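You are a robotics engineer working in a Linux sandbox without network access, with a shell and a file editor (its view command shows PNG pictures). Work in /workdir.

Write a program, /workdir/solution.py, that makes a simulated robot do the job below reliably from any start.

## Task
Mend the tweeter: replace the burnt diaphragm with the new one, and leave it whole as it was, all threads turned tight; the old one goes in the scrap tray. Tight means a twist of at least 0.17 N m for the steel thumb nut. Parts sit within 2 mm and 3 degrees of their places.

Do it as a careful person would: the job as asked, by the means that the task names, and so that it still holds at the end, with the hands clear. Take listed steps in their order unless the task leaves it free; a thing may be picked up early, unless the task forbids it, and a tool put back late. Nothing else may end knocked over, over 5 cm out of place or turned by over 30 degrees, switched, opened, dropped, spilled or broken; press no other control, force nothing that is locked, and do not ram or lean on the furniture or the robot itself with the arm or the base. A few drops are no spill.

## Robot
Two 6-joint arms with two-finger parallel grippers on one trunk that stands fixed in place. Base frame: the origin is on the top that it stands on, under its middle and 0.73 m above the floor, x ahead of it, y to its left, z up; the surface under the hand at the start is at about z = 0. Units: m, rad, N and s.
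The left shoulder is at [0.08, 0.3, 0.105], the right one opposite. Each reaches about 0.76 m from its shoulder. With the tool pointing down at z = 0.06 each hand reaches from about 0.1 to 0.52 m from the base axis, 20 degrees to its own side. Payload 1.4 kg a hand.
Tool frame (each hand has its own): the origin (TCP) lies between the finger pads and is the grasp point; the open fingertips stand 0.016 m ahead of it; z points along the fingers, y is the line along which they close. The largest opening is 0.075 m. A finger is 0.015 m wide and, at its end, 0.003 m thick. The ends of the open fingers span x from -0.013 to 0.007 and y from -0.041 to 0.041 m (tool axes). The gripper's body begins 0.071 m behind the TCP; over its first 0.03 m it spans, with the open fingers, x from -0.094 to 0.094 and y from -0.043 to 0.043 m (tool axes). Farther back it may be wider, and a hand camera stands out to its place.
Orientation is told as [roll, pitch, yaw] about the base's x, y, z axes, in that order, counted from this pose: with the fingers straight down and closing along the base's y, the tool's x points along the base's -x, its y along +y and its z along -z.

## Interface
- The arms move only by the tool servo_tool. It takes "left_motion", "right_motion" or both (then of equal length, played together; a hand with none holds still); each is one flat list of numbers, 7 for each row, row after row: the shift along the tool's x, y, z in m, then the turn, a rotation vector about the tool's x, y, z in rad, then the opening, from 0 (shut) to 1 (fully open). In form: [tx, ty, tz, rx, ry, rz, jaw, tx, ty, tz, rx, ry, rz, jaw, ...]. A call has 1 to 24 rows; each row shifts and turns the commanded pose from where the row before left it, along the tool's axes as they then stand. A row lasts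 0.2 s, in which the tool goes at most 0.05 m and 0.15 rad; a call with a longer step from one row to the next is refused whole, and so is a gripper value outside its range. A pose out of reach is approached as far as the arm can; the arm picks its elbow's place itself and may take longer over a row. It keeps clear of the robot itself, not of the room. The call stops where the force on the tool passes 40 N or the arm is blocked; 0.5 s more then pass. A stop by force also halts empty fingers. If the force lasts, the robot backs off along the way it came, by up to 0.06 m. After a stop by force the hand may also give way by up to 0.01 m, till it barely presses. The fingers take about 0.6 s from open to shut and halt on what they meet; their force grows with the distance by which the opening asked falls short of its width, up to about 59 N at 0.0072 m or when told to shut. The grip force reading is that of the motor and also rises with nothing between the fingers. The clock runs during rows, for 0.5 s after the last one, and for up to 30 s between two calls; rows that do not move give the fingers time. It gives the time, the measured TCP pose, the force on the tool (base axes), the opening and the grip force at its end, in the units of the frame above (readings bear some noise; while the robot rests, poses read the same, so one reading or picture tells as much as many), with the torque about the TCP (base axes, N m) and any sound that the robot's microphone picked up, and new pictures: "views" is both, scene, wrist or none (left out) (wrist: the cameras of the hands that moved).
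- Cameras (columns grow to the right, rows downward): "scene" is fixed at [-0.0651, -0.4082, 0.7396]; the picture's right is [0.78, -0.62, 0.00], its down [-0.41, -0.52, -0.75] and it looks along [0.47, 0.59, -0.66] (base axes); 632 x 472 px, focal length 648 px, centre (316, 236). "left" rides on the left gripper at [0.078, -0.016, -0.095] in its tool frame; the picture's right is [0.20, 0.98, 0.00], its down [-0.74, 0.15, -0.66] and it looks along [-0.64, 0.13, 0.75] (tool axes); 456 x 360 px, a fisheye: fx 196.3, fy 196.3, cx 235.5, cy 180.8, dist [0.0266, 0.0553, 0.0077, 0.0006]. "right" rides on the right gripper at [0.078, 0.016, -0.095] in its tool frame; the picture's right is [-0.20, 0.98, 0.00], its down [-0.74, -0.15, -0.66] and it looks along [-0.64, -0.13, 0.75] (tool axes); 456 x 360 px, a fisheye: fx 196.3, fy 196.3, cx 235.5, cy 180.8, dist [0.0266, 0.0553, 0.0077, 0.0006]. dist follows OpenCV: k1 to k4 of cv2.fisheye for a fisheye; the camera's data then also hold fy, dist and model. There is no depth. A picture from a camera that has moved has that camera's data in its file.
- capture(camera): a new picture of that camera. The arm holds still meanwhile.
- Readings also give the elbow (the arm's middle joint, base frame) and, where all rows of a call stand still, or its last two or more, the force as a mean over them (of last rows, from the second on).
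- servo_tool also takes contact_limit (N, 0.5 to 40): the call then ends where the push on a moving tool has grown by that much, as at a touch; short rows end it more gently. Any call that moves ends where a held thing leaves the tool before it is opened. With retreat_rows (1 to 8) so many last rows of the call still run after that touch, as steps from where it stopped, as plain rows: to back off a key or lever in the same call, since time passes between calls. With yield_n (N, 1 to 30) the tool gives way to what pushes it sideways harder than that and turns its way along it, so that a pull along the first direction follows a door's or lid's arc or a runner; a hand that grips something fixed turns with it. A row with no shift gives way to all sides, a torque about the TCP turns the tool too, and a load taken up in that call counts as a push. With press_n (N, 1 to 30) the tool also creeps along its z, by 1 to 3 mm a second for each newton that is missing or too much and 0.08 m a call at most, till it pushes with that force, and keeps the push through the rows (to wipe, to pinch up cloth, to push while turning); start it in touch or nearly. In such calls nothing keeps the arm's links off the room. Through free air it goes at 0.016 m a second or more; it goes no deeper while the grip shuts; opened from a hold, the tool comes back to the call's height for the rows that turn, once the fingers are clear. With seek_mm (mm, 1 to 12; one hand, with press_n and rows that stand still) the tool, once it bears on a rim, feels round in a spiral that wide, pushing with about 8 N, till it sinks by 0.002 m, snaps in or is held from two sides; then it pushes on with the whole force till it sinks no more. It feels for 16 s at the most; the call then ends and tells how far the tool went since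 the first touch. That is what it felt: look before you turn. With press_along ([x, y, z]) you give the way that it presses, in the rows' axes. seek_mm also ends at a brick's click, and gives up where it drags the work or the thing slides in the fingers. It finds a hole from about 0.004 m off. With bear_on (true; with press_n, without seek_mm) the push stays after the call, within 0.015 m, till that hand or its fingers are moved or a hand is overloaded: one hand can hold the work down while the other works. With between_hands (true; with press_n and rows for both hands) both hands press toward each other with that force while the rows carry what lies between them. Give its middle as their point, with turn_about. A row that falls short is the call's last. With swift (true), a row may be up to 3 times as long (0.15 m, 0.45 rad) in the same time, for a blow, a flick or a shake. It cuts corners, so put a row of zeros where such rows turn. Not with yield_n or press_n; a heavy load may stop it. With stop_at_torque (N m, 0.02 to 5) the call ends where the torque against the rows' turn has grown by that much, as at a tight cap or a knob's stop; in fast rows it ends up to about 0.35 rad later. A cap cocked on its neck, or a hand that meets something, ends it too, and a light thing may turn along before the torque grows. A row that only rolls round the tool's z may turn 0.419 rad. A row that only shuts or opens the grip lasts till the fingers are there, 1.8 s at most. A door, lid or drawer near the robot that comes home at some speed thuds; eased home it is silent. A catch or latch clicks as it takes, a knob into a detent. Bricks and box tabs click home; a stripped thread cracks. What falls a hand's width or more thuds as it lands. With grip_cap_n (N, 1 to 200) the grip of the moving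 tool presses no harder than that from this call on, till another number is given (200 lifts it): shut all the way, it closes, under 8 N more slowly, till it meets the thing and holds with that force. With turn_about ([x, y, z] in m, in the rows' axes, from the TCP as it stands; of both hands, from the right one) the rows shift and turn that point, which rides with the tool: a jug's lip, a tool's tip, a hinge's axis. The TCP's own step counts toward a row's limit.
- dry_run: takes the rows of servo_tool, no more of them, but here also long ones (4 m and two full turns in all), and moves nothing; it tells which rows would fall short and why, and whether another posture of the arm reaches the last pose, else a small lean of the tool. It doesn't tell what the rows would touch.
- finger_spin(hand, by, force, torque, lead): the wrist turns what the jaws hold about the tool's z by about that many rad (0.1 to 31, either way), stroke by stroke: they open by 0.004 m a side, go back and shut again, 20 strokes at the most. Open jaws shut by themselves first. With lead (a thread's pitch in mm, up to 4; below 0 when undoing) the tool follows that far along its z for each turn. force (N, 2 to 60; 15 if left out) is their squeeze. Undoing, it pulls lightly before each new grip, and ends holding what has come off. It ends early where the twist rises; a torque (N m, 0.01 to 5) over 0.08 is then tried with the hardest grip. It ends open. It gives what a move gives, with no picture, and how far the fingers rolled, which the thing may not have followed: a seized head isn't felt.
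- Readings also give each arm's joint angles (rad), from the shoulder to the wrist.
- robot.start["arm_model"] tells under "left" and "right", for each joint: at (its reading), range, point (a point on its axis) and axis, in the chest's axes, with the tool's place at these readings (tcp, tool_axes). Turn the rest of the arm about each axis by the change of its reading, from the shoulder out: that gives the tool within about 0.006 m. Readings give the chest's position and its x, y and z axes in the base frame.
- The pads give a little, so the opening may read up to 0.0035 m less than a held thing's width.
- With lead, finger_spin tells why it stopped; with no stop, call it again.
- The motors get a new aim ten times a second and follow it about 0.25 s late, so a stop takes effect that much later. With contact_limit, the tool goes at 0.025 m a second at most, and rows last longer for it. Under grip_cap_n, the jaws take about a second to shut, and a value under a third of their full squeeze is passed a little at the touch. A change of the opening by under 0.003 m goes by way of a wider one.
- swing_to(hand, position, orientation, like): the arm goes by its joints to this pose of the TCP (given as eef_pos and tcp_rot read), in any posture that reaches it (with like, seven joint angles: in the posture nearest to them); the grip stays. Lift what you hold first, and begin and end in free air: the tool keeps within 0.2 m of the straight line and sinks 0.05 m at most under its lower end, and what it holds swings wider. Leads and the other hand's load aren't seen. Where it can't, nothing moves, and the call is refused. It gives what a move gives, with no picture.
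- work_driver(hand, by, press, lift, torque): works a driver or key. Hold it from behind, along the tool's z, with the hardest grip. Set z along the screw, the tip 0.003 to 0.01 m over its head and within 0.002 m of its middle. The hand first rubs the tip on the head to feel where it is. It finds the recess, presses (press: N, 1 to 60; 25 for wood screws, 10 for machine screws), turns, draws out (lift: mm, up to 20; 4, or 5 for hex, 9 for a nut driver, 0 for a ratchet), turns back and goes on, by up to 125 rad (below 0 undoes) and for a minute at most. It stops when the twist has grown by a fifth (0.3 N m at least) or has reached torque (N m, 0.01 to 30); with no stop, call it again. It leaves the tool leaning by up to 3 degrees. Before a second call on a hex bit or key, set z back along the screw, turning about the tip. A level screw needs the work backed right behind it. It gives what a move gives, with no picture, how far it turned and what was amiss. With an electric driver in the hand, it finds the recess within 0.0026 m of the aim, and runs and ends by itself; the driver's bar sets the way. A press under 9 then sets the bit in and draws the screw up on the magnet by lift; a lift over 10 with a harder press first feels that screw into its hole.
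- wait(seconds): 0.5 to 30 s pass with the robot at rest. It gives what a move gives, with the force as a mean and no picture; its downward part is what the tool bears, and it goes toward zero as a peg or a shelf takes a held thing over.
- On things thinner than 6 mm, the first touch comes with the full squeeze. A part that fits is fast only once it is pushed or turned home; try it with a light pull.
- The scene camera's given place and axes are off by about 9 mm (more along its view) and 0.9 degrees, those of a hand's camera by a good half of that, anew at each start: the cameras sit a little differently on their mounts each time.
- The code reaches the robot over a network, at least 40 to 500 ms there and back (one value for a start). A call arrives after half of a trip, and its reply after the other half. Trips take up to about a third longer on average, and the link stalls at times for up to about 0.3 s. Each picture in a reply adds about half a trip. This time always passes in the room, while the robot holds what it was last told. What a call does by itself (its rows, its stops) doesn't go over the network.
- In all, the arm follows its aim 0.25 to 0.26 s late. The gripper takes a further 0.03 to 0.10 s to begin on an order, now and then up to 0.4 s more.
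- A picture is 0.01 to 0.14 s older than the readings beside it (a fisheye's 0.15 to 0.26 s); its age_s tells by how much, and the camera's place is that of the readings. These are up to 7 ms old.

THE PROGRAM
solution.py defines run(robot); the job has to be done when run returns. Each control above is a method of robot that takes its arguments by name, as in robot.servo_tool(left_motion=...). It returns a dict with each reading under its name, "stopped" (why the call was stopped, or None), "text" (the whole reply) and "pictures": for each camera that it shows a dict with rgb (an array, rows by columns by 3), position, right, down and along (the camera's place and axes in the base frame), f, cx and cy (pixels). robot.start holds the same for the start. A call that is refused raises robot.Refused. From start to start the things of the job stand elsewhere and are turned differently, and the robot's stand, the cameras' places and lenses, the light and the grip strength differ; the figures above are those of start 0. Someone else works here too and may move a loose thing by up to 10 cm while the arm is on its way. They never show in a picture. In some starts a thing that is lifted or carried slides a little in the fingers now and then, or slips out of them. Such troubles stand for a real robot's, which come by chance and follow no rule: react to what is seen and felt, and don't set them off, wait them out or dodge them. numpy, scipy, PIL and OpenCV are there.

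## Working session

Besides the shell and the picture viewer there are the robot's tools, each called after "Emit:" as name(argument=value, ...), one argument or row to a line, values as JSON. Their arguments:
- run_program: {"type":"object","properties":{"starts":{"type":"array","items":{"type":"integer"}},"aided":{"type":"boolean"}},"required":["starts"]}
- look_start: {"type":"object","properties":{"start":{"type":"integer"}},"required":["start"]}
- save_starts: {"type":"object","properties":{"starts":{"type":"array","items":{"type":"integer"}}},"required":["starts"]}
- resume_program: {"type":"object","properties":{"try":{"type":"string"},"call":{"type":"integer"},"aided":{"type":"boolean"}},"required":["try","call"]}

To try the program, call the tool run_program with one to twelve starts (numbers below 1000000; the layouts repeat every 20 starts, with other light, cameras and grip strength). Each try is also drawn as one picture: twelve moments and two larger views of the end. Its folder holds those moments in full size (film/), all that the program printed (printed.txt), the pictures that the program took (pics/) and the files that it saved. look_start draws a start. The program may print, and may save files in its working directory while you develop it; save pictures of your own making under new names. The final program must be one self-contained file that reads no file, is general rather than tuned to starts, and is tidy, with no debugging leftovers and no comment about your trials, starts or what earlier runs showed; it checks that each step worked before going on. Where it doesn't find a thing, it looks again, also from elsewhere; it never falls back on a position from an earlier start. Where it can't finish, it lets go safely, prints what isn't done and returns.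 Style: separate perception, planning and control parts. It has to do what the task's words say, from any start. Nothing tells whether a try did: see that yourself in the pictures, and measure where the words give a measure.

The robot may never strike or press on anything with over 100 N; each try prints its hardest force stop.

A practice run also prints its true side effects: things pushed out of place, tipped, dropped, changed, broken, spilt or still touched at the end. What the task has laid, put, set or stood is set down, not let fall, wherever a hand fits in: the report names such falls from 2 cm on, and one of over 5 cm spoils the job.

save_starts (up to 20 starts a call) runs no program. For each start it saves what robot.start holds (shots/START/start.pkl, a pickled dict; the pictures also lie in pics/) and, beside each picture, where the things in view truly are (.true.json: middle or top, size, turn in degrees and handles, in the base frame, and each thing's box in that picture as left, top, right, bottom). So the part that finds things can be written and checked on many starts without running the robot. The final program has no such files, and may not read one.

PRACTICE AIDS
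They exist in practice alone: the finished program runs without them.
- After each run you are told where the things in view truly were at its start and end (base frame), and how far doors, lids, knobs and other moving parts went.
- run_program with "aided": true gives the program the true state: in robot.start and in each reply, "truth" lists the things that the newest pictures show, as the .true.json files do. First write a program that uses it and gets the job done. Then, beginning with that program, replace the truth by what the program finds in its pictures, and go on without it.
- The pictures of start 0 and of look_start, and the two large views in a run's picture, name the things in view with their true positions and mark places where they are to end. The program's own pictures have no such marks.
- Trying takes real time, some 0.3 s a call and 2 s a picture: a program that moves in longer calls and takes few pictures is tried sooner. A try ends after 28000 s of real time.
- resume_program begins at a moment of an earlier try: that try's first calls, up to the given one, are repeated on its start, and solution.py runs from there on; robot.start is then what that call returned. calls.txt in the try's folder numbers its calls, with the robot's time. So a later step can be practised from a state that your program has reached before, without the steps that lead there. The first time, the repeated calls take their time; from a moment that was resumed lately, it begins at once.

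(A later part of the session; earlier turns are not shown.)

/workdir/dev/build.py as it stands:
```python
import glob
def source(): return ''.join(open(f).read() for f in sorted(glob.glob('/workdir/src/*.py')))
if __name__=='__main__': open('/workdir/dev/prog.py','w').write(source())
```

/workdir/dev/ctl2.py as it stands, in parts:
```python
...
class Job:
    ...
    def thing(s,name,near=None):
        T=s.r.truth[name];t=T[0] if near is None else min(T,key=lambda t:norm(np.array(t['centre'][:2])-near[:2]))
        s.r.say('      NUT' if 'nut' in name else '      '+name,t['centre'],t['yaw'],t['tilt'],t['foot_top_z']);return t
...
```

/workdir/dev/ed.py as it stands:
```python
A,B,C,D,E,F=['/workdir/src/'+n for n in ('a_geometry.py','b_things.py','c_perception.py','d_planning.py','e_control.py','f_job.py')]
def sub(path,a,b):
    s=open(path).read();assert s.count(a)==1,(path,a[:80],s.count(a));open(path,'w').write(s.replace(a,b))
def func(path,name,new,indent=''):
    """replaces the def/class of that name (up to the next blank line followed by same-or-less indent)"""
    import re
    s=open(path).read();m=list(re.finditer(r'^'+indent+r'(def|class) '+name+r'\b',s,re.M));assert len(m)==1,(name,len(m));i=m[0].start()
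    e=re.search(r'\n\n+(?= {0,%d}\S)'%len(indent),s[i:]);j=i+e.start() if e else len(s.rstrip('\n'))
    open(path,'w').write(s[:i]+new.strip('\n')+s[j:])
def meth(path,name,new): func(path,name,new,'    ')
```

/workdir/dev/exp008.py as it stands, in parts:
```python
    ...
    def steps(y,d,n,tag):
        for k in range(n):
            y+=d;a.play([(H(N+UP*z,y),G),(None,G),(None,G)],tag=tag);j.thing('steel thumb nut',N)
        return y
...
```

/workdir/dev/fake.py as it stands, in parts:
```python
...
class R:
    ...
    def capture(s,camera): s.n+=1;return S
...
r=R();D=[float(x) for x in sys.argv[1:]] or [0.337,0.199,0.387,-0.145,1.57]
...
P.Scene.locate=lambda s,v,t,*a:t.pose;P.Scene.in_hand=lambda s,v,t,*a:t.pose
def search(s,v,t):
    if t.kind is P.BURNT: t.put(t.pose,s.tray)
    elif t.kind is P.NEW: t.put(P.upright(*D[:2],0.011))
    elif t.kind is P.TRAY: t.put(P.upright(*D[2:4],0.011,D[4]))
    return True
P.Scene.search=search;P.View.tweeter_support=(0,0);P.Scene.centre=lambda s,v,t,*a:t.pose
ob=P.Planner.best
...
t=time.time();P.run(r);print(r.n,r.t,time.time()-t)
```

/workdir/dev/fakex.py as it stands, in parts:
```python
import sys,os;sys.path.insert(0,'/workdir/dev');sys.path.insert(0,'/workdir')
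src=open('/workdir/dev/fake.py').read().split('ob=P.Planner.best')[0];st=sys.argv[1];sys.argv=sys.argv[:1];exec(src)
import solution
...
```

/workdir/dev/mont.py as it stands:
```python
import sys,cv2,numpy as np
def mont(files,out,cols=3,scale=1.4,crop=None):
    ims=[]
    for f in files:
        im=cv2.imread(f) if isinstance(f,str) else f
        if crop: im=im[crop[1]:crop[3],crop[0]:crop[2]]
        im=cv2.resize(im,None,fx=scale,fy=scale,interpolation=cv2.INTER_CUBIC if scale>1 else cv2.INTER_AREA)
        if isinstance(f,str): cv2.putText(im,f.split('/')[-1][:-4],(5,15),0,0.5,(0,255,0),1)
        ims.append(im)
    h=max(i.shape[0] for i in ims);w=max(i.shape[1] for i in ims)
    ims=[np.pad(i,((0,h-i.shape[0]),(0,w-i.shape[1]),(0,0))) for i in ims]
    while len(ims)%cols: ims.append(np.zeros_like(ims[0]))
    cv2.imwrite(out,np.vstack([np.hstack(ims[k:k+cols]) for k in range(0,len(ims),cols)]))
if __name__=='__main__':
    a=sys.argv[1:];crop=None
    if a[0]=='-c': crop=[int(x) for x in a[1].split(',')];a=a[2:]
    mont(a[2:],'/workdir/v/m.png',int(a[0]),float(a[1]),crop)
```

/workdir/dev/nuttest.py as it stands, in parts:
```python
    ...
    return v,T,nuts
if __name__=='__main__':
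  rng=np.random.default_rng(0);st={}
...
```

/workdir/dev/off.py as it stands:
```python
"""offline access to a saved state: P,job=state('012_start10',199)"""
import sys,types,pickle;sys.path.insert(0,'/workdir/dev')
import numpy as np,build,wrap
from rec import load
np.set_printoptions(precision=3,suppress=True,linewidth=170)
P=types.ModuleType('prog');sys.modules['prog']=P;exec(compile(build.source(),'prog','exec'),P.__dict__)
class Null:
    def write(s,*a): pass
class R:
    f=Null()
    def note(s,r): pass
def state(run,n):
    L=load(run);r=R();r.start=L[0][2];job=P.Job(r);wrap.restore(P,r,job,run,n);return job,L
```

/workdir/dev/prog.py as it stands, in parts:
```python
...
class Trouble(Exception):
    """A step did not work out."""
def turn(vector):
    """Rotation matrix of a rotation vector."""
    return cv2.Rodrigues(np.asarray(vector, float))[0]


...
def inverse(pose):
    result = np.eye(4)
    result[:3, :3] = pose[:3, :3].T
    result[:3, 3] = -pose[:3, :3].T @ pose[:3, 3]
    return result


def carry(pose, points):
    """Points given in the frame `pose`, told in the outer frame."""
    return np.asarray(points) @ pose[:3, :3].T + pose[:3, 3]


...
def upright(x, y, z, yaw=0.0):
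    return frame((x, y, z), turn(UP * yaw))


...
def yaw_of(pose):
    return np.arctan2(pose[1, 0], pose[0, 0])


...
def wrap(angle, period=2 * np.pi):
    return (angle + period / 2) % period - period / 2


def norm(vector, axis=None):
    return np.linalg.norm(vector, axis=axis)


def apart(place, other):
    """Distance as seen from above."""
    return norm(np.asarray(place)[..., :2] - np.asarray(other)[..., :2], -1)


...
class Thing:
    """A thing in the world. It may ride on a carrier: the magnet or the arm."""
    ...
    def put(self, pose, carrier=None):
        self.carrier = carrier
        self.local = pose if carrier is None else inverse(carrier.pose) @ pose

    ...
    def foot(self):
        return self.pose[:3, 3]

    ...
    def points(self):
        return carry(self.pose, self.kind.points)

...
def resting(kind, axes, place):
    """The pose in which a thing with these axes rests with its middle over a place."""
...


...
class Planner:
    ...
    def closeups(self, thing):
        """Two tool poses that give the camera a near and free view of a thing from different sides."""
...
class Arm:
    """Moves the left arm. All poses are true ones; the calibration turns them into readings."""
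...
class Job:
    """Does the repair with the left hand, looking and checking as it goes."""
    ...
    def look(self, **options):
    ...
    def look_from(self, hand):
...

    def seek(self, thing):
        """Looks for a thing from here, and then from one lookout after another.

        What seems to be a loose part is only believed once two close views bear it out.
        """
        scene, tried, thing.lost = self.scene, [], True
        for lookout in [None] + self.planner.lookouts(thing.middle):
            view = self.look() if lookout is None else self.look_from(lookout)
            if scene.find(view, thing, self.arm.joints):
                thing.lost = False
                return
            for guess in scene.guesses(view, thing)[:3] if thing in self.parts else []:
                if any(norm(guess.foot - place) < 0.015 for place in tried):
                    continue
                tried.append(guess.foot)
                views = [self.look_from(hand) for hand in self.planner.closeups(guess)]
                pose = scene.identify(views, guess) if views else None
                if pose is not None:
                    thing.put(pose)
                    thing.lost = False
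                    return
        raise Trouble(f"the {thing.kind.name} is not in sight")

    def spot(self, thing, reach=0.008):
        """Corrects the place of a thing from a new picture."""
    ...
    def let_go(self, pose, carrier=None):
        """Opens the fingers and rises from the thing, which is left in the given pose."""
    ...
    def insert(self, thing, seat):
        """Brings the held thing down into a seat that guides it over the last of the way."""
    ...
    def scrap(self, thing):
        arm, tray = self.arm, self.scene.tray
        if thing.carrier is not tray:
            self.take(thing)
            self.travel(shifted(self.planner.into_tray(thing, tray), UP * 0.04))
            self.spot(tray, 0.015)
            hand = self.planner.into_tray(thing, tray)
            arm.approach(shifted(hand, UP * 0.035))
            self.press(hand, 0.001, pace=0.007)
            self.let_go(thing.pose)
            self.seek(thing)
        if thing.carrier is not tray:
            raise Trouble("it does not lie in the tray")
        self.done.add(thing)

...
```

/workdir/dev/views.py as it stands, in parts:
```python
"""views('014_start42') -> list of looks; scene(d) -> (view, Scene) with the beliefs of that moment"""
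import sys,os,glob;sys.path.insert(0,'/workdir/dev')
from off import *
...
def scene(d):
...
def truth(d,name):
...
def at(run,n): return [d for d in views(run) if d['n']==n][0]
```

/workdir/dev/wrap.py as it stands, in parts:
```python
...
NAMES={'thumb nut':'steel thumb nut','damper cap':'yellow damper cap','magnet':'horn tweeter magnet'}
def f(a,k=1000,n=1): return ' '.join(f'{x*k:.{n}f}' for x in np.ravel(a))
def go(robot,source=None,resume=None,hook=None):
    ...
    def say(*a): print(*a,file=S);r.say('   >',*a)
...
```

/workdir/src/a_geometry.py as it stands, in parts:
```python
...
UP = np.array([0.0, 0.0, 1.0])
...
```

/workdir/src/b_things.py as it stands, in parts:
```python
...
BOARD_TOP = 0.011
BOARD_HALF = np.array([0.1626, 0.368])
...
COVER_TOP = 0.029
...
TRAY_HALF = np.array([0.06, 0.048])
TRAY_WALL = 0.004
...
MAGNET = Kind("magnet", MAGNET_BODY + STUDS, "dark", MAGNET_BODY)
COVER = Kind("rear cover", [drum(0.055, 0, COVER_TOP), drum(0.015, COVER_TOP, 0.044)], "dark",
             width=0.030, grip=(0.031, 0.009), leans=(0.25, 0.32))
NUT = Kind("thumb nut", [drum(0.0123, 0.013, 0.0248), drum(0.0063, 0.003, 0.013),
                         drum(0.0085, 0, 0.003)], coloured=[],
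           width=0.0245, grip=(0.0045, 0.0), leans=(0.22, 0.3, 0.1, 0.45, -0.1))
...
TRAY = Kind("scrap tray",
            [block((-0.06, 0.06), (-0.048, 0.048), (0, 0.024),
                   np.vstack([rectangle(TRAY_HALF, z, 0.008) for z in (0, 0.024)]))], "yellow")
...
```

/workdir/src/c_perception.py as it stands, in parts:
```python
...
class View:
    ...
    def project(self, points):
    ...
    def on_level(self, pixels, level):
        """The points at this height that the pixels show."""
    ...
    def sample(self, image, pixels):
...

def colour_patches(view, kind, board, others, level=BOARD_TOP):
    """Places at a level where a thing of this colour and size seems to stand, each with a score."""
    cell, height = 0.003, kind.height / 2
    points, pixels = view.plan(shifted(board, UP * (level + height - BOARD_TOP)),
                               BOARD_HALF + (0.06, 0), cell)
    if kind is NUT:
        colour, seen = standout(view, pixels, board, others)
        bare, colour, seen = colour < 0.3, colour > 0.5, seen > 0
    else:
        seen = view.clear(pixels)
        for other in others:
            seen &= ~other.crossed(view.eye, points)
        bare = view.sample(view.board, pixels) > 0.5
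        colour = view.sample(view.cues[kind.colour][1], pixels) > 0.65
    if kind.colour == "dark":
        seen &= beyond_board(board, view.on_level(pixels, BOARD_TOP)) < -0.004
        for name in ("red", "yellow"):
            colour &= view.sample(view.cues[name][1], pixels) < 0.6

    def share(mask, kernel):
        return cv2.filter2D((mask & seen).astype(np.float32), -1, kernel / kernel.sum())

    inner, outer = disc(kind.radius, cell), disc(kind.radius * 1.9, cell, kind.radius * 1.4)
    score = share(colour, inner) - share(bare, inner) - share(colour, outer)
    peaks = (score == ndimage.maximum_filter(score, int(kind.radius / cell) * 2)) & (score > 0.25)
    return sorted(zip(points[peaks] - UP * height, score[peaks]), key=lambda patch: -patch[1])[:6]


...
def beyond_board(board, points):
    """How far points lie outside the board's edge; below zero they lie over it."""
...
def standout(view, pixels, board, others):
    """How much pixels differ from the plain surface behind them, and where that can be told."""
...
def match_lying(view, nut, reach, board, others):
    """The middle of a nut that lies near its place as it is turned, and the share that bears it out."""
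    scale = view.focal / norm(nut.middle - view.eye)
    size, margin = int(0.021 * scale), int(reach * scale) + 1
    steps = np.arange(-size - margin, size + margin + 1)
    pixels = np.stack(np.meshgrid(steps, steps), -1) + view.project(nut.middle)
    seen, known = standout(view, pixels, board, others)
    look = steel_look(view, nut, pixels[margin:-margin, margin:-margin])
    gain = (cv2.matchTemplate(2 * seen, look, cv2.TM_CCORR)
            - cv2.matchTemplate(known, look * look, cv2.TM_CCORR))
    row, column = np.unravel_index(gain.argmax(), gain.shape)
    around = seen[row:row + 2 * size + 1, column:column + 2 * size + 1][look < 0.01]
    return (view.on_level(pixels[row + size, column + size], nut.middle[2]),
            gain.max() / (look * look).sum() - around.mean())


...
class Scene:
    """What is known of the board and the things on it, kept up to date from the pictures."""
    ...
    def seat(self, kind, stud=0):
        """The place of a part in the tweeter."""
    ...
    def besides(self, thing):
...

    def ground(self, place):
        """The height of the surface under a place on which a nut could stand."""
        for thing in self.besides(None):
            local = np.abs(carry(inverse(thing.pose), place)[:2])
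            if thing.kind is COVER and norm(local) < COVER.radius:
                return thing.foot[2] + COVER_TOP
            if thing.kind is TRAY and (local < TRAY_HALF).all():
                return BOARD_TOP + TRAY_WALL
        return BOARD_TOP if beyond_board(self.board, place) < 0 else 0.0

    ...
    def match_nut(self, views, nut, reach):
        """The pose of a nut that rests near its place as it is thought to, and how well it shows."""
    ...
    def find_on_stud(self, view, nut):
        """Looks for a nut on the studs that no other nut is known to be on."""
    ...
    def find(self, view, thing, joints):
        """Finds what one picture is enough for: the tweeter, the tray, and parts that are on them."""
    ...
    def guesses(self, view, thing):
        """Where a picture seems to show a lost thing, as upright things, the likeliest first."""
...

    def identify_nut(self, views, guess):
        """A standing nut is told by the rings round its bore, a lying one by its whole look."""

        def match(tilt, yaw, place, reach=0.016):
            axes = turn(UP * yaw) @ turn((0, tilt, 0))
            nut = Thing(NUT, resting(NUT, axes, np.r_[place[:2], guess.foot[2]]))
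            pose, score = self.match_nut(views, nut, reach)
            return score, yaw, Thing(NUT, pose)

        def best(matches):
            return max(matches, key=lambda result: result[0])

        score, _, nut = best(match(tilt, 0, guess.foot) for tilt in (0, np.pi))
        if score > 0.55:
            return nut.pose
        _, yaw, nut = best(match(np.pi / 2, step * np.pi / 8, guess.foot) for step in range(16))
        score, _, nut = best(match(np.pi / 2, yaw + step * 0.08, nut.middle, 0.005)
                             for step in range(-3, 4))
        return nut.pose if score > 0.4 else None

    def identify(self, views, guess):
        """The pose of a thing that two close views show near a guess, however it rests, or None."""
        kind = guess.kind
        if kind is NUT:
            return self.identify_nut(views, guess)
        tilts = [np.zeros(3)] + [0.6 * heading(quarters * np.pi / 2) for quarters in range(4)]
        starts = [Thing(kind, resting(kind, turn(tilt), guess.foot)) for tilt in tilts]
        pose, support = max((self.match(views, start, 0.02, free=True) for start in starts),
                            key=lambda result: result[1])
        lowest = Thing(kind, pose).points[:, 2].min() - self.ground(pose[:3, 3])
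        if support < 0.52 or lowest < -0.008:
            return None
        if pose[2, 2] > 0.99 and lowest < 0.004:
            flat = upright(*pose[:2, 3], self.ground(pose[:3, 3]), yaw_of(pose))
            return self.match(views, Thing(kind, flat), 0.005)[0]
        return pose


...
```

```bash
cd /workdir && python3 - <<'E'
import sys;sys.path.insert(0,'/workdir/dev')
from ed import *
W='/workdir/dev/fake.py'
sub(W,"def search(s,v,t):","def search(s,v,t,j):")
sub(W,"""    elif t.kind is P.NEW: t.put(P.upright(*D[:2],0.011))
""","""    elif t.kind is P.NEW: return False
""")
sub(W,"P.Scene.search=search;","P.Scene.find=search;P.Scene.guesses=lambda s,v,t:[P.Thing(P.NEW,P.upright(*D[:2],0.011))];P.Scene.identify=lambda s,v,g:g.pose;")
sub(W,"P.Scene.centre=lambda s,v,t,*a:t.pose","P.Scene.gauge=lambda s,v,t,*a:t.pose")
E
cd /tmp && python3 /workdir/dev/fake.py | tail -4; cd /workdir; cat > dev/t_ident.py <<'E'
from views import *
import time
def test(run,idx,ns,pair=None):
    run=run.replace('.','_start')
    for n in ns:
        d=at(run,n);v,s=scene(d);t=s.things[idx];t.lost=True;t.carrier=None
        T=[(c,x) for c,x in truth(d,t.kind.name) if all(P.norm(c-o.middle)>0.012 for o in s.besides(t) if o.kind is t.kind)]
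        t0=time.time();G=s.guesses(v,t);c,x=T[0]
        print(run,n,t.kind.name,'true',(c*1000).round(),x['tilt'],'| guesses',[(round(P.norm(g.middle-c)*1000)) for g in G],'stud' if t.kind is P.NUT and s.find_on_stud(v,t) else '','%.1fs'%(time.time()-t0))
    if pair:
        V=[scene(at(run,n))[0] for n in pair]
        for g in G[:3]:
            t0=time.time();p=s.identify(V,g)
            print('     ident',round(P.norm(g.middle-c)*1000),None if p is None else (((P.Thing(t.kind,p).middle-c)*1000).round(1),p[:3,2].round(2)),'%.1fs'%(time.time()-t0))
if __name__=='__main__':
    test('015.60',3,[48,50],[48,50]);test('015.60',5,[157,162,164],[157,162])
    test('015.61',3,[48],[48,50]);test('015.61',3,[63]);test('015.61',4,[89]);test('015.61',5,[117,122,126,129],[117,129])
    test('015.62',3,[52,55],[52,55]);test('015.62',3,[72,77],[77,82]);test('015.62',4,[125,133,138],[125,138])
    test('015.63',3,[48,64,80]);test('015.63',4,[115,118],[115,118]);test('015.63',5,[145,150,156],[145,156])
    test('015.64',2,[197,199],[199,201]);test('015.65',2,[190,192],[192,194]);test('015.66',2,[174],[176,178]);test('015.67',2,[158],[160,162])
    test('015.68',6,[176,181],[176,183]);test('015.69',6,[179,184],[179,189]);test('015.66',1,[140]);test('015.70',1,[206,208]);test('015.71',0,[239]);test('015.71',0,[272])
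E
python3 dev/t_ident.py
```

```text
thumb nut [ 0.296 -0.029  0.032] yaw -1.31 lean 0.22 clear 15.3 room 0.61 0.14s
thumb nut [0.346 0.03  0.102] yaw -1.57 lean 0.22 clear 14.6 room 0.31 0.04s
The tweeter is mended.
356 678.9000000000166 41.26128268241882
015_start60 48 thumb nut true [419.  17.  89.] 90 | guesses [416, 416, 413, 324, 350, 352]  1.8s
015_start60 50 thumb nut true [419.  17.  89.] 90 | guesses [97, 376, 367, 366, 365, 364]  1.8s
     ident 97 None 3.4s
     ident 376 None 1.7s
     ident 367 None 1.9s
015_start60 157 thumb nut true [417.  17.  89.] 90 | guesses [77, 411, 419, 376, 273, 264]  1.9s
015_start60 162 thumb nut true [417.  17.  89.] 90 | guesses [327, 345, 383, 384, 427, 286]  1.8s
015_start60 164 thumb nut true [417.  17.  89.] 90 | guesses [433, 449]  1.8s
     ident 433 None 1.5s
     ident 449 None 1.4s
015_start61 48 thumb nut true [424. 184.  24.] 180 | guesses [1, 249, 305, 252, 117, 119]  1.6s
     ident 1 (array([ 0.7, -0.4, -0.6]), array([ 0.,  0., -1.])) 0.3s
     ident 249 None 1.7s
     ident 305 None 2.1s
015_start61 63 thumb nut true [476. 288.  24.] 180 | guesses [3, 65, 64, 395, 91, 89]  1.8s
015_start61 89 thumb nut true [291. 145.  24.] 180 | guesses [1, 294, 295, 267, 270, 295]  1.7s
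015_start61 117 thumb nut true [337.  23.  89.] 0 | guesses [15, 435, 427, 183, 272, 355]  2.0s
015_start61 122 thumb nut true [337.  22.  89.] 0 | guesses [271, 265, 308, 310, 293, 295]  2.1s
015_start61 126 thumb nut true [337.  23.  89.] 0 | guesses [131, 261, 262, 280, 285, 340]  2.1s
015_start61 129 thumb nut true [337.  23.  89.] 0 | guesses [131, 265, 265, 261, 282, 420]  1.5s
     ident 131 None 2.8s
     ident 265 None 1.8s
     ident 265 None 1.6s
015_start62 52 thumb nut true [466. 106.  23.] 90 | guesses [5, 339, 246, 160, 231, 418]  1.7s
015_start62 55 thumb nut true [466. 106.  23.] 90 | guesses [6, 341, 377, 374, 299, 293]  1.6s
     ident 6 (array([1.8, 0.1, 0.3]), array([-0.81, -0.59,  0.  ])) 2.1s
     ident 341 None 2.2s
     ident 377 None 1.6s
015_start62 72 thumb nut true [462. 267.  23.] 90 | guesses [4, 471, 308, 138, 181, 394]  1.8s
015_start62 77 thumb nut true [462. 267.  23.] 90 | guesses [5, 610, 609, 491, 459, 336]  1.6s
     ident 5 (array([-5.8,  1.6,  0.3]), array([0.81, 0.59, 0.  ])) 1.5s
     ident 610 None 1.0s
     ident 609 None 1.2s
015_start62 125 thumb nut true [328. 108.  89.] 0 | guesses [11, 104, 98, 177, 343, 351, 357]  1.4s
015_start62 133 thumb nut true [328. 108.  89.] 0 | guesses [95, 44, 83, 212, 206, 244, 363, 273]  1.7s
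015_start62 138 thumb nut true [328. 108.  89.] 0 | guesses [19, 126, 310, 296, 323]  1.5s
     ident 19 (array([ 6.3,  1.8, -0.7]), array([ 0.52, -0.85,  0.  ])) 3.9s
     ident 126 None 2.9s
     ident 310 None 1.5s
015_start63 48 thumb nut true [302. 223.  23.] 90 | guesses [12, 215, 216, 202, 442, 550]  1.6s
015_start63 64 thumb nut true [265. 207.  23.] 90 | guesses [4, 443, 265, 526, 499, 501]  1.8s
015_start63 80 thumb nut true [270. 167.  24.] 0 | guesses [7, 10, 262, 283, 313, 267]  1.8s
015_start63 115 thumb nut true [288.  30.  24.] 0 | guesses [7, 299, 291, 326, 243, 262]  1.8s
015_start63 118 thumb nut true [288.  30.  24.] 0 | guesses [15, 296, 300, 239, 255, 303]  1.8s
     ident 15 (array([ 0.3,  0.3, -0.6]), array([0., 0., 1.])) 0.5s
     ident 296 None 1.9s
     ident 300 None 2.0s
015_start63 145 thumb nut true [288.  68.  22.] 76 | guesses [3, 329, 328, 348, 256, 304]  2.0s
015_start63 150 thumb nut true [288.  68.  22.] 76 | guesses [5, 267, 246, 277, 387, 355]  1.8s
015_start63 156 thumb nut true [288.  68.  22.] 76 | guesses [8, 303, 264, 346, 369, 313]  2.0s
     ident 8 (array([-0.9,  0.4,  1.3]), array([ 0.97, -0.23,  0.  ])) 3.5s
     ident 303 None 2.5s
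     ident 264 None 2.0s
015_start64 197 burnt diaphragm true [376.  70.  56.] 0 | guesses [25, 25, 26, 26, 28, 28, 11]  2.0s
015_start64 199 burnt diaphragm true [376.  70.  56.] 0 | guesses [24, 24, 26, 25, 29, 28, 11]  2.1s
     ident 24 (array([ 0.6, -0.5, -2.2]), array([0.02, 0.  , 1.  ])) 0.5s
     ident 24 (array([ 0.6, -0.5, -2.2]), array([0.02, 0.  , 1.  ])) 0.4s
     ident 26 (array([ 0.6, -0.5, -2.2]), array([0.02, 0.  , 1.  ])) 0.4s
015_start65 190 burnt diaphragm true [360.  40.  56.] 0 | guesses [24, 25, 25, 26, 27, 28, 11]  2.0s
015_start65 192 burnt diaphragm true [360.  40.  56.] 0 | guesses [23, 24, 24, 26, 25, 27, 9]  2.0s
     ident 23 (array([-0.2, -0.3, -0.2]), array([0.01, 0.  , 1.  ])) 0.5s
     ident 24 (array([-0.2, -0.3, -0.2]), array([0.01, 0.  , 1.  ])) 0.5s
     ident 24 (array([-0.2, -0.3, -0.2]), array([0.01, 0.01, 1.  ])) 0.5s
015_start66 174 burnt diaphragm true [362.  56.  56.] 0 | guesses [26, 28, 29, 13]  2.2s
     ident 26 (array([ 1.6,  0.1, -6.3]), array([-0.16,  0.13,  0.98])) 0.4s
     ident 28 (array([ 1.7,  0. , -6.5]), array([-0.16,  0.12,  0.98])) 0.4s
     ident 29 (array([ 1.7, -0.2, -3.9]), array([-0.  , -0.02,  1.  ])) 0.4s
015_start67 158 burnt diaphragm true [375.  52.  56.] 0 | guesses [23, 11]  2.1s
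     ident 23 (array([ 0.2, -0.8, -2.6]), array([-0.  ,  0.03,  1.  ])) 0.5s
     ident 11 (array([ 0.2, -0.8, -2.5]), array([-0.  ,  0.03,  1.  ])) 0.5s
015_start68 176 new diaphragm true [340. 155.  34.] 34 | guesses [15, 106, 113, 110, 107, 104, 104, 101, 98, 95]  2.1s
015_start68 181 new diaphragm true [340. 157.  34.] 34 | guesses [16]  1.9s
     ident 16 (array([ 0.1, -0.6, -0.9]), array([ 0.54, -0.1 ,  0.83])) 0.5s
015_start69 179 new diaphragm true [333. 138.  37.] 47 | guesses [20, 9, 83, 80, 87, 84, 81, 33, 87, 88, 85, 91, 88]  1.9s
015_start69 184 new diaphragm true [333. 139.  37.] 47 | guesses [10, 19]  2.0s
     ident 10 (array([-0.5, -1.3, -0.8]), array([-0.21,  0.7 ,  0.68])) 0.5s
     ident 19 (array([-0.5, -1.3, -0.8]), array([-0.21,  0.7 ,  0.68])) 0.4s
015_start66 140 damper cap true [374.  74.  65.] 27 | guesses [40, 6, 5]  1.5s
015_start70 206 damper cap true [275. 150.  33.] 141 | guesses [17, 19, 20, 18, 19, 20]  1.7s
015_start70 208 damper cap true [275. 150.  33.] 141 | guesses [17, 17, 16, 17, 17, 17]  1.6s
015_start71 239 rear cover true [349. 146.  59.] 33 | guesses [22, 29, 36]  1.4s
015_start71 272 rear cover true [371. 194.  53.] 24 | guesses [21, 33, 123, 118]  1.4sprog:802: RuntimeWarning: invalid value encountered in scalar divide
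prog:802: RuntimeWarning: Mean of empty slice.
numpy/_core/_methods.py:144: RuntimeWarning: invalid value encountered in divide
  ret = ret.dtype.type(ret / rcount)
```

```bash
cd /workdir && cat > dev/t_so.py <<'E'
from views import *
import cv2
from mont import mont
ims=[]
for run,idx,n in [('015.60',3,48),('015.60',3,50),('015.60',5,157),('015.60',5,162),('015.61',5,117),('015.61',5,129),('015.62',4,125),('015.62',4,138),('015.62',3,77),('015.62',3,82)]:
    d=at(run.replace('.','_start'),n);v,s=scene(d);t=s.things[idx];t.lost=True;t.carrier=None
    c=[c for c,x in truth(d,t.kind.name) if all(P.norm(c-o.middle)>0.012 for o in s.besides(t) if o.kind is t.kind)][0]
    k=0.06*v.focal/P.norm(c-v.eye)/90;st=np.arange(-90,90)*k;px=np.stack(np.meshgrid(st,st),-1)+v.project(c)
    im=np.stack([v.sample(v.rgb[...,i],px) for i in (2,1,0)],-1);so,kn=P.standout(v,px,s.board,s.besides(t))
    a=(255*(im/255)**0.7).astype(np.uint8).copy();cv2.putText(a,f'{run[-2:]}:{n}',(3,14),0,0.5,(0,255,0),1)
    ims.append(np.vstack([a,(np.stack([so,so,np.maximum(so,0.5*(1-kn))],-1)*255).astype(np.uint8)]))
mont(ims,'/workdir/v/m.png',10,1.0)
E
python3 dev/t_so.py
```

```text
(no output)
```

View /workdir/v/m.png

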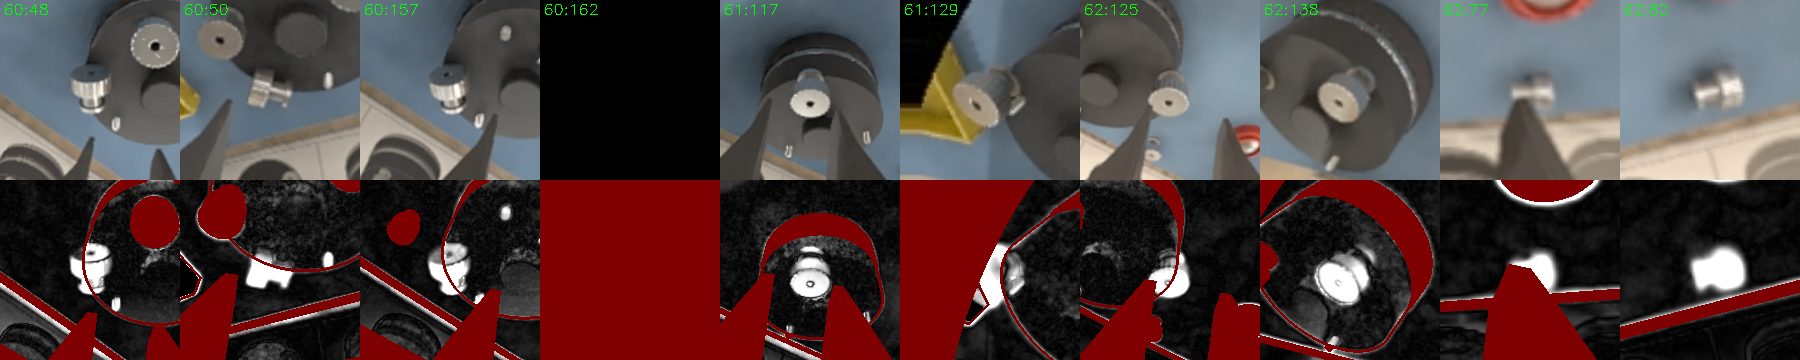

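```bash
cd /workdir && cat > /tmp/e3.py <<'E'
import sys;sys.path.insert(0,'/workdir/dev')
from ed import *
sub(C,'''def colour_patches(view, kind, board, others, level=BOARD_TOP):
    """Places at a level where a thing of this colour and size seems to stand, each with a score."""
''','''def colour_patches(view, kind, board, others, level=BOARD_TOP, margin=0.0):
    """Places at a level where a thing of this colour and size seems to stand, each with a score.

    They lie over the board, or up to `margin` in front of it or behind it.
    """
''')
sub(C,'''                               BOARD_HALF + (0.06, 0), cell)''','''                               BOARD_HALF + (margin, 0), cell)''')
sub(C,'''    peaks = (score == ndimage.maximum_filter(score, int(kind.radius / cell) * 2)) & (score > 0.25)
    return sorted(zip(points[peaks] - UP * height, score[peaks]), key=lambda patch: -patch[1])[:6]
''','''    score[beyond_board(board, points) > margin - 0.005] = 0
    patches = []
    while score.max() > 0.25 and len(patches) < 6:
        near = apart(points, points.reshape(-1, 3)[score.argmax()]) < 1.5 * kind.radius
        patches.append((points[near & (score > score.max() - 0.03)].mean(0) - UP * height, score.max()))
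        score[near] = 0
    return patches
''')
sub(C,"if thing.kind is COVER and norm(local) < COVER.radius:","if thing.kind is COVER and norm(local) < COVER.radius + margin:")
sub(C,'''    def ground(self, place):
        """The height of the surface under a place on which a nut could stand."""
''','''    def ground(self, place, margin=0.0):
        """The height of the surface under a place: the cover's top, the tray, the board or the table."""
''')
sub(C,'''[look < 0.01]
''',''' * (look < 0.01)
''')
sub(C,"gain.max() / (look * look).sum() - around.mean())","gain.max() / ((look * look).sum() + 1e-9) - 1.5 * around.mean())")
meth(C,'guesses','''
    def guesses(self, view, thing, margin=0.0):
        """Where a picture seems to show a lost thing, as upright things, the likeliest first."""
        kind, known = thing.kind, self.besides(thing)
        patches = [(np.r_[place[:2], min(self.ground(place), BOARD_TOP + TRAY_WALL)], score)
                   for place, score in colour_patches(view, kind, self.board, known, margin=margin)]
        if kind is NUT:
            for level in [other.foot[2] + COVER_TOP for other in known if other.kind is COVER]:
                patches += [(place, score + 0.1)
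                            for place, score in colour_patches(view, kind, self.board, known, level)
                            if self.ground(place, 0.01) == level]
        elif kind is not TRAY:
            loose = [other for other in known if self.magnet not in (other, other.carrier)]
            patches += [(place, score) for level in (0.025, 0.055)
                        for place, score in colour_patches(view, kind, self.board, loose, level)
                        if apart(place, self.magnet.foot) < MAGNET.radius + kind.radius]
        patches.sort(key=lambda patch: -patch[1])
        return [Thing(kind, upright(*place)) for place, _ in patches]
''')
meth(C,'identify_nut','''
    def identify_nut(self, views, guess):
        """A standing nut is told by the rings round its bore, a lying one by its whole look."""
        known = [other.middle for other in self.besides(None) if other.kind is NUT]

        def match(tilt, yaw, place, reach):
            axes = turn(UP * yaw) @ turn((0, tilt, 0))
            nut = Thing(NUT, resting(NUT, axes, np.r_[place[:2], guess.foot[2]]))
            pose, score = self.match_nut(views, nut, reach)
            nut.put(pose)
            return score * all(norm(nut.middle - other) > 0.018 for other in known), yaw, nut

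        def best(matches):
            return max(matches, key=lambda result: result[0])

        score, _, nut = best(match(tilt, 0, guess.foot, reach)
                             for tilt in (0, np.pi) for reach in (0.012, 0.025))
        if score > 0.55:
            return nut.pose
        _, yaw, nut = best(match(np.pi / 2, step * np.pi / 8, guess.foot, 0.02) for step in range(16))
        score, _, nut = best(match(np.pi / 2, yaw + step * 0.08, nut.middle, 0.005)
                             for step in range(-3, 4))
        return nut.pose if score > 0.4 else None
''')
sub(C,'''        lowest = Thing(kind, pose).points[:, 2].min() - self.ground(pose[:3, 3])
        if support < 0.52 or lowest < -0.008:
            return None
        if pose[2, 2] > 0.99 and lowest < 0.004:
            flat = upright(*pose[:2, 3], self.ground(pose[:3, 3]), yaw_of(pose))
            return self.match(views, Thing(kind, flat), 0.005)[0]
        return pose
''','''        ground = min(self.ground(pose[:3, 3]), BOARD_TOP)
        lowest = Thing(kind, pose).points[:, 2].min() - ground
        if support < 0.52 or lowest < -0.008:
            return None
        if pose[2, 2] > 0.98 and lowest < 0.004:
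            flat, share = self.match(views, Thing(kind, upright(*pose[:2, 3], ground, yaw_of(pose))), 0.005)
            return flat if share > 0.85 * support else pose
        return pose
''')
meth(F,'seek','''
    def seek(self, thing):
        """Looks for a thing from here and from one lookout after another; then beside the board too.

        What seems to be a loose part is only believed once two close views bear it out.
        """
        scene, lookouts, tried = self.scene, self.planner.lookouts(thing.middle), []
        for lookout, margin in [(None, 0)] + [(hand, m) for m in (0, 0.06) for hand in lookouts]:
            view = self.look() if lookout is None else self.look_from(lookout)
            if scene.find(view, thing, self.arm.joints):
                thing.lost = False
                return
            for guess in scene.guesses(view, thing, margin)[:3] if thing in self.parts else []:
                if any(norm(guess.foot - place) < 0.015 for place in tried):
                    continue
                tried.append(guess.foot)
                views = [self.look_from(hand) for hand in self.planner.closeups(guess)]
                pose = scene.identify(views, guess) if views else None
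                if pose is not None:
                    thing.put(pose)
                    thing.lost = False
                    return
        raise Trouble(f"the {thing.kind.name} is not in sight")
''')
sub(F,'''            self.let_go(thing.pose)
            self.seek(thing)
''','''            self.let_go(thing.pose)
            thing.lost = True
            self.seek(thing)
''')
E
python3 /tmp/e3.py && python3 dev/t_ident.py 2>&1 | cut -c1-140 | sed 's/015_start//; s/array//g'
```

```text
60 48 thumb nut true [419.  17.  89.] 90 | guesses [72, 403, 406, 406, 88, 402]  1.2s
60 50 thumb nut true [419.  17.  89.] 90 | guesses [97, 7, 94]  1.1s
     ident 97 None 2.8s
     ident 7 (([ 0.9, -0.4, -0.7]), ([-0.71, -0.71,  0.  ])) 6.2s
     ident 94 None 3.8s
60 157 thumb nut true [417.  17.  89.] 90 | guesses [77, 113, 3, 77, 402, 118, 91, 102]  1.6s
60 162 thumb nut true [417.  17.  89.] 90 | guesses []  1.6s
60 164 thumb nut true [417.  17.  89.] 90 | guesses []  1.3s
61 48 thumb nut true [424. 184.  24.] 180 | guesses [1, 242, 246, 19]  1.4s
     ident 1 (([ 0.8, -0.4, -0.6]), ([ 0.,  0., -1.])) 0.5s
     ident 242 None 2.9s
     ident 246 None 2.3s
61 63 thumb nut true [476. 288.  24.] 180 | guesses [2]  1.4s
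61 89 thumb nut true [291. 145.  24.] 180 | guesses [1, 337, 285, 281, 289, 283]  1.5s
61 117 thumb nut true [337.  23.  89.] 0 | guesses [13, 84, 427, 416, 106, 310, 193]  1.3s
61 122 thumb nut true [337.  22.  89.] 0 | guesses []  1.3s
61 126 thumb nut true [337.  23.  89.] 0 | guesses [131, 21, 115]  1.3s
61 129 thumb nut true [337.  23.  89.] 0 | guesses [131, 105]  1.4s
     ident 131 None 3.3s
     ident 105 None 2.9s
62 52 thumb nut true [466. 106.  23.] 90 | guesses [5, 335, 330, 407, 333, 333]  1.1s
62 55 thumb nut true [466. 106.  23.] 90 | guesses [4, 373, 91, 324, 370, 376]  1.1s
     ident 4 (([1.9, 0.9, 0.3]), ([-0.81, -0.59,  0.  ])) 2.9s
     ident 373 None 2.0s
     ident 91 None 2.5s
62 72 thumb nut true [462. 267.  23.] 90 | guesses [4]  1.1s
62 77 thumb nut true [462. 267.  23.] 90 | guesses [6, 534, 530]  1.3s
     ident 6 (([0.6, 6.6, 0.3]), ([-0.85, -0.52,  0.  ])) 1.9s
     ident 534 None 1.6s
     ident 530 None 1.6s
62 125 thumb nut true [328. 108.  89.] 0 | guesses [11, 342, 106, 97, 290, 194, 227]  1.4s
62 133 thumb nut true [328. 108.  89.] 0 | guesses [92, 44, 303, 159, 84, 370, 222, 354]  1.2s
62 138 thumb nut true [328. 108.  89.] 0 | guesses [19, 96, 2, 122, 118, 108]  1.2s
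     ident 19 (([ 0.5, -0.2, -0.6]), ([0., 0., 1.])) 0.5s
     ident 96 None 3.0s
     ident 2 (([ 0.4, -0.1, -0.6]), ([0., 0., 1.])) 0.5s
63 48 thumb nut true [302. 223.  23.] 90 | guesses [10, 210, 195, 357, 190, 190]  1.3s
63 64 thumb nut true [265. 207.  23.] 90 | guesses [4, 433, 286, 259, 271, 264]  1.4s
63 80 thumb nut true [270. 167.  24.] 0 | guesses [8, 253, 281, 260, 271]  1.3s
63 115 thumb nut true [288.  30.  24.] 0 | guesses [8, 230, 285, 250]  1.3s
63 118 thumb nut true [288.  30.  24.] 0 | guesses [14, 230, 289, 5, 272, 220]  1.4s
     ident 14 (([ 0.3,  0.3, -0.6]), ([0., 0., 1.])) 0.6s
     ident 230 None 2.4s
     ident 289 None 2.3s
63 145 thumb nut true [288.  68.  22.] 76 | guesses [2, 380]  1.4s
63 150 thumb nut true [288.  68.  22.] 76 | guesses [6, 265, 245, 254, 233]  1.4s
63 156 thumb nut true [288.  68.  22.] 76 | guesses [6, 231, 250, 235]  1.3s
     ident 6 (([-1. ,  0.2,  1.3]), ([ 0.97, -0.23,  0.  ])) 3.8s
     ident 231 None 3.2s
     ident 250 None 2.8s
64 197 burnt diaphragm true [376.  70.  56.] 0 | guesses [26, 11]  1.6s
64 199 burnt diaphragm true [376.  70.  56.] 0 | guesses [26, 11]  1.6s
     ident 26 (([ 0.6, -0.5, -2.2]), ([0.02, 0.  , 1.  ])) 0.6s
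     ident 11 (([ 0.6, -0.5, -2.1]), ([0.03, 0.  , 1.  ])) 0.5s
65 190 burnt diaphragm true [360.  40.  56.] 0 | guesses [25, 11]  1.4s
65 192 burnt diaphragm true [360.  40.  56.] 0 | guesses [25, 10]  1.5s
     ident 25 (([-0.2, -0.3, -0.2]), ([0.01, 0.  , 1.  ])) 0.5s
     ident 10 (([-0.2, -0.3, -0.1]), ([0.01, 0.  , 1.  ])) 0.5s
66 174 burnt diaphragm true [362.  56.  56.] 0 | guesses [27, 12]  1.4s
     ident 27 (([ 1.7, -0.2, -3.9]), ([-0.  , -0.02,  1.  ])) 0.5s
     ident 12 (([ 1.6, -0. , -3.7]), ([0., 0., 1.])) 0.5s
67 158 burnt diaphragm true [375.  52.  56.] 0 | guesses [25, 11]  1.4s
     ident 25 (([ 0.2, -0.8, -2.6]), ([-0.  ,  0.03,  1.  ])) 0.6s
     ident 11 (([ 0.2, -0.8, -2.5]), ([-0.  ,  0.03,  1.  ])) 0.5s
68 176 new diaphragm true [340. 155.  34.] 34 | guesses [15, 110, 102]  1.4s
68 181 new diaphragm true [340. 157.  34.] 34 | guesses [17]  1.5s
     ident 17 (([ 0.1, -0.6, -0.9]), ([ 0.54, -0.1 ,  0.83])) 0.5s
69 179 new diaphragm true [333. 138.  37.] 47 | guesses [20, 7, 84, 33, 85]  1.4s
69 184 new diaphragm true [333. 139.  37.] 47 | guesses [8, 19]  1.3s
     ident 8 (([-0.5, -1.3, -0.8]), ([-0.21,  0.7 ,  0.68])) 0.3s
     ident 19 (([-0.5, -1.3, -0.8]), ([-0.21,  0.7 ,  0.68])) 0.4s
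66 140 damper cap true [374.  74.  65.] 27 | guesses [40, 7]  1.2s
70 206 damper cap true [275. 150.  33.] 141 | guesses [19]  1.2s
70 208 damper cap true [275. 150.  33.] 141 | guesses [17]  1.1s
71 239 rear cover true [349. 146.  59.] 33 | guesses [21, 29, 41]  1.0s
71 272 rear cover true [371. 194.  53.] 24 | guesses [22, 32, 123, 114]  0.9s
```

```bash
cd /workdir && cat > /tmp/e4.py <<'E'
import sys;sys.path.insert(0,'/workdir/dev')
from ed import *
sub(C,'''def colour_patches(view, kind, board, others, level=BOARD_TOP, margin=0.0):
    """Places at a level where a thing of this colour and size seems to stand, each with a score.

    They lie over the board, or up to `margin` in front of it or behind it.
    """
''','''def colour_patches(view, kind, board, others, level=BOARD_TOP, margin=0.0, on=None):
    """Places at a level where a thing of this colour and size seems to stand, each with a score.

    They lie `on` a given thing, or else on the board or up to `margin` in front of it or behind it.
    """
''')
sub(C,'''    if kind.colour == "dark":
        seen &= beyond_board(board, view.on_level(pixels, BOARD_TOP)) < -0.004
''','''    outside = beyond_board(board, view.on_level(pixels, BOARD_TOP))
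    if kind.colour == "dark":
        seen &= outside < -0.004
''')
sub(C,'''    score[beyond_board(board, points) > margin - 0.005] = 0
''','''    score *= (outside < margin - 0.01 if on is None
              else apart(points, on.foot) < on.kind.radius + 0.8 * kind.radius)
''')
meth(C,'guesses','''
    def guesses(self, view, thing, margin=0.0):
        """Where a picture seems to show a lost thing, as upright things, the likeliest first."""
        kind, known = thing.kind, self.besides(thing)
        patches = [(np.r_[place[:2], self.ground(place)], score)
                   for place, score in colour_patches(view, kind, self.board, known, margin=margin)]
        if kind is NUT:
            for cover in [other for other in known if other.kind is COVER]:
                level = cover.foot[2] + COVER_TOP
                patches += [(place, score + 0.2) for place, score
                            in colour_patches(view, kind, self.board, known, level, on=cover)]
        elif kind is not TRAY:
            loose = [other for other in known if self.magnet not in (other, other.carrier)]
            for level in (0.025, 0.055):
                patches += colour_patches(view, kind, self.board, loose, level, on=self.magnet)
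        patches.sort(key=lambda patch: 2 * max(apart(patch[0], thing.middle), 0.1) - patch[1])
        return [Thing(kind, upright(*place)) for place, _ in patches]
''')
meth(C,'ground','''
    def ground(self, place):
        """The height of what lies under a place: the tray's floor, the board or the table."""
        tray = self.tray
        if not tray.lost and (np.abs(carry(inverse(tray.pose), place)[:2]) < TRAY_HALF).all():
            return BOARD_TOP + TRAY_WALL
        return BOARD_TOP if beyond_board(self.board, place) < 0 else 0.0
''')
sub(C,"ground = min(self.ground(pose[:3, 3]), BOARD_TOP)","ground = self.ground(pose[:3, 3])")
E
python3 /tmp/e4.py && python3 dev/t_ident.py 2>&1 | grep -v ident | cut -c1-140 | sed 's/015_start//; s/array//g' | awk '{print $1,$2,$3,$0}' | sed -E 's/^([^ ]+ [^ ]+ [^ ]+) .*guesses/\1/' | paste - - -
```

```text
60 48 thumb [5, 72, 88]  1.2s	60 50 thumb [7, 97, 94]  1.1s	60 157 thumb [77, 3, 116, 77, 120, 91, 102]  1.3s
60 162 thumb []  1.3s	60 164 thumb []  1.3s	61 48 thumb [94, 1, 19]  1.3s
61 63 thumb [2]  1.6s	61 89 thumb [1]  1.5s	61 117 thumb [13, 87, 100, 109, 117]  1.5s
61 122 thumb []  1.2s	61 126 thumb [21, 131, 115]  1.4s	61 129 thumb [131, 5, 105]  1.3s
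62 52 thumb [5, 83]  1.2s	62 55 thumb [4, 112, 91, 324]  1.1s	62 72 thumb [4]  1.2s
62 77 thumb [6]  1.3s	62 125 thumb [11, 106, 97]  1.2s	62 133 thumb [244, 44, 92, 84, 70, 222, 63, 109, 94, 159, 354, 370]  1.3s
62 138 thumb [19, 2, 99, 124, 120, 110]  1.4s	63 48 thumb [10]  1.3s	63 64 thumb [4, 428, 491]  1.3s
63 80 thumb [8, 192, 170, 207]  1.4s	63 115 thumb [8]  1.3s	63 118 thumb [14, 220, 5, 131]  1.4s
63 145 thumb [2]  1.3s	63 150 thumb [6]  1.2s	63 156 thumb [6, 161]  1.2s
64 197 burnt [26, 11]  1.4s	64 199 burnt [26, 11]  1.6s	65 190 burnt [25, 11]  1.6s
65 192 burnt [25, 10]  1.5s	66 174 burnt [27, 12]  1.4s	67 158 burnt [25, 11]  1.6s
68 176 new [15, 110, 102]  1.5s	68 181 new [17]  1.3s	69 179 new [20, 7, 84, 33, 85]  1.4s
69 184 new [8, 19, 34]  1.4s	66 140 damper [40, 7]  1.3s	70 206 damper [19]  1.5s
70 208 damper [17]  1.3s	71 239 rear [21, 29, 41]  1.2s	71 272 rear [22, 28, 40, 123, 118]  1.0s
```

```bash
cd /workdir && python3 - <<'E'
import sys;sys.path.insert(0,'/workdir/dev')
from ed import *
sub(C,'''        ground = self.ground(pose[:3, 3])
        lowest''','''        seat = self.seat(kind)[:3, 3]
        ground = seat[2] if norm(pose[:3, 3] - seat) < 0.005 else self.ground(pose[:3, 3])
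        lowest''')
E
cat > dev/drops.py <<'E'
"""Development only: lets things fall on purpose on their way, to try the recoveries.
plan(start) -> {carry: count}; carries: 0-2 nuts off, 3 cover, 4 cap, 5 burnt, 6 new, 7 cap, 8 cover, 9-11 nuts on"""
import os,numpy as np,wrap
from wrap import f
def make(plan,limit=2000,stop=lambda st:12,share=(0.15,0.95)):
  def hook(P,r,say,err):
    st=int(os.getcwd().split('start')[-1]);rng=np.random.default_rng(st);left=dict(plan(st));cur=[None];armed=[None]
    on_=P.Job.next_step
    def next_step(s):
        due=on_(s);cur[0]=None
        if due:
            step,t=due;i=s.parts.index(t) if t in s.parts else None;n=step.__name__
            if n=='put_aside' and t.carrier is s.scene.magnet and s.parts[0] not in s.done: cur[0]={6:0,5:1,4:2,3:3,2:4}[i]
            elif n in ('scrap','put_in','screw_on'): cur[0]=5+i
            if cur[0] is not None and cur[0]>=stop(st): say('ENOUGH');raise SystemExit
        return due
    P.Job.next_step=next_step
    ot=P.Job.travel;op=P.Arm.play;on=P.Arm.note
    def note(s,rep):
        on(s,rep)
        if rep.get('clock',0)>limit: say('TIME UP');raise SystemExit
    P.Arm.note=note
    def travel(s,goal,opening=None):
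        if s.arm.load and left.get(cur[0],0)>0:
            left[cur[0]]-=1;armed[0]=s.scene.magnet.foot
        return ot(s,goal,opening)
    P.Job.travel=travel
    def play(s,steps,**k):
        if armed[0] is None: return op(s,steps,**k)
        m,armed[0]=armed[0],None;t=s.load;feet=np.array([(p@t.local)[:3,3] for p,o in steps if p is not None])
        way=P.apart(feet,feet[0]);i=int(np.argmax(way>=rng.uniform(*share)*way.max()));w=min(t.kind.width+0.008,0.075);shut=steps[0][1]
        op(s,steps[:i]+[(p,w) for p,o in steps[i:i+2]]+[(None,w)]*6+[(None,shut-0.004)]*2)
        old=[x['centre'] for x in r.truth[wrap.NAMES.get(t.kind.name,t.kind.name)]]
        r.capture(camera='scene');T=max(r.truth[wrap.NAMES.get(t.kind.name,t.kind.name)],key=lambda x:min(P.norm(np.subtract(x['centre'],o)) for o in old))
        say(f'@{r.n} DROP',t.kind.name,'from d%.0f z%.0f'%(P.apart(feet[i],m)*1000,feet[i][2]*1000),'to',f(np.subtract(T['centre'],r.truth['horn tweeter magnet'][0]['centre'])[:2],1000,0),'z%.0f'%(T['centre'][2]*1000),'tilt',T['tilt'])
    P.Arm.play=play
    run=P.run
    def guarded(robot):
        try: run(robot)
        except SystemExit: pass
    P.run=guarded
  return hook
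E
cat > solution.py <<'E'
import sys; sys.path.insert(0,'/workdir/dev'); import wrap, drops
def plan(st):
    return {k:1 for k in [(0,1,2),(3,4,5,6,7,8),(6,7,8,9,10,11)][st%12//4]}
hook=drops.make(plan,limit=1700,stop=lambda st:[4,10,12][st%12//4])
def run(robot): wrap.go(robot,hook=hook)
E
python3 dev/build.py; cd /tmp && python3 /workdir/dev/fake.py | tail -2
```

```text
Given up: <lambda>() takes 3 positional arguments but 4 were given. Not done: the burnt diaphragm is not in the scrap tray; the new diaphragm is not in its place; the damper cap is not in its place; the rear cover is not in its place; the thumb nut is not screwed on tight; the thumb nut is not screwed on tight; the thumb nut is not screwed on tight.
19 24.699999999999957 1.7850310802459717
```

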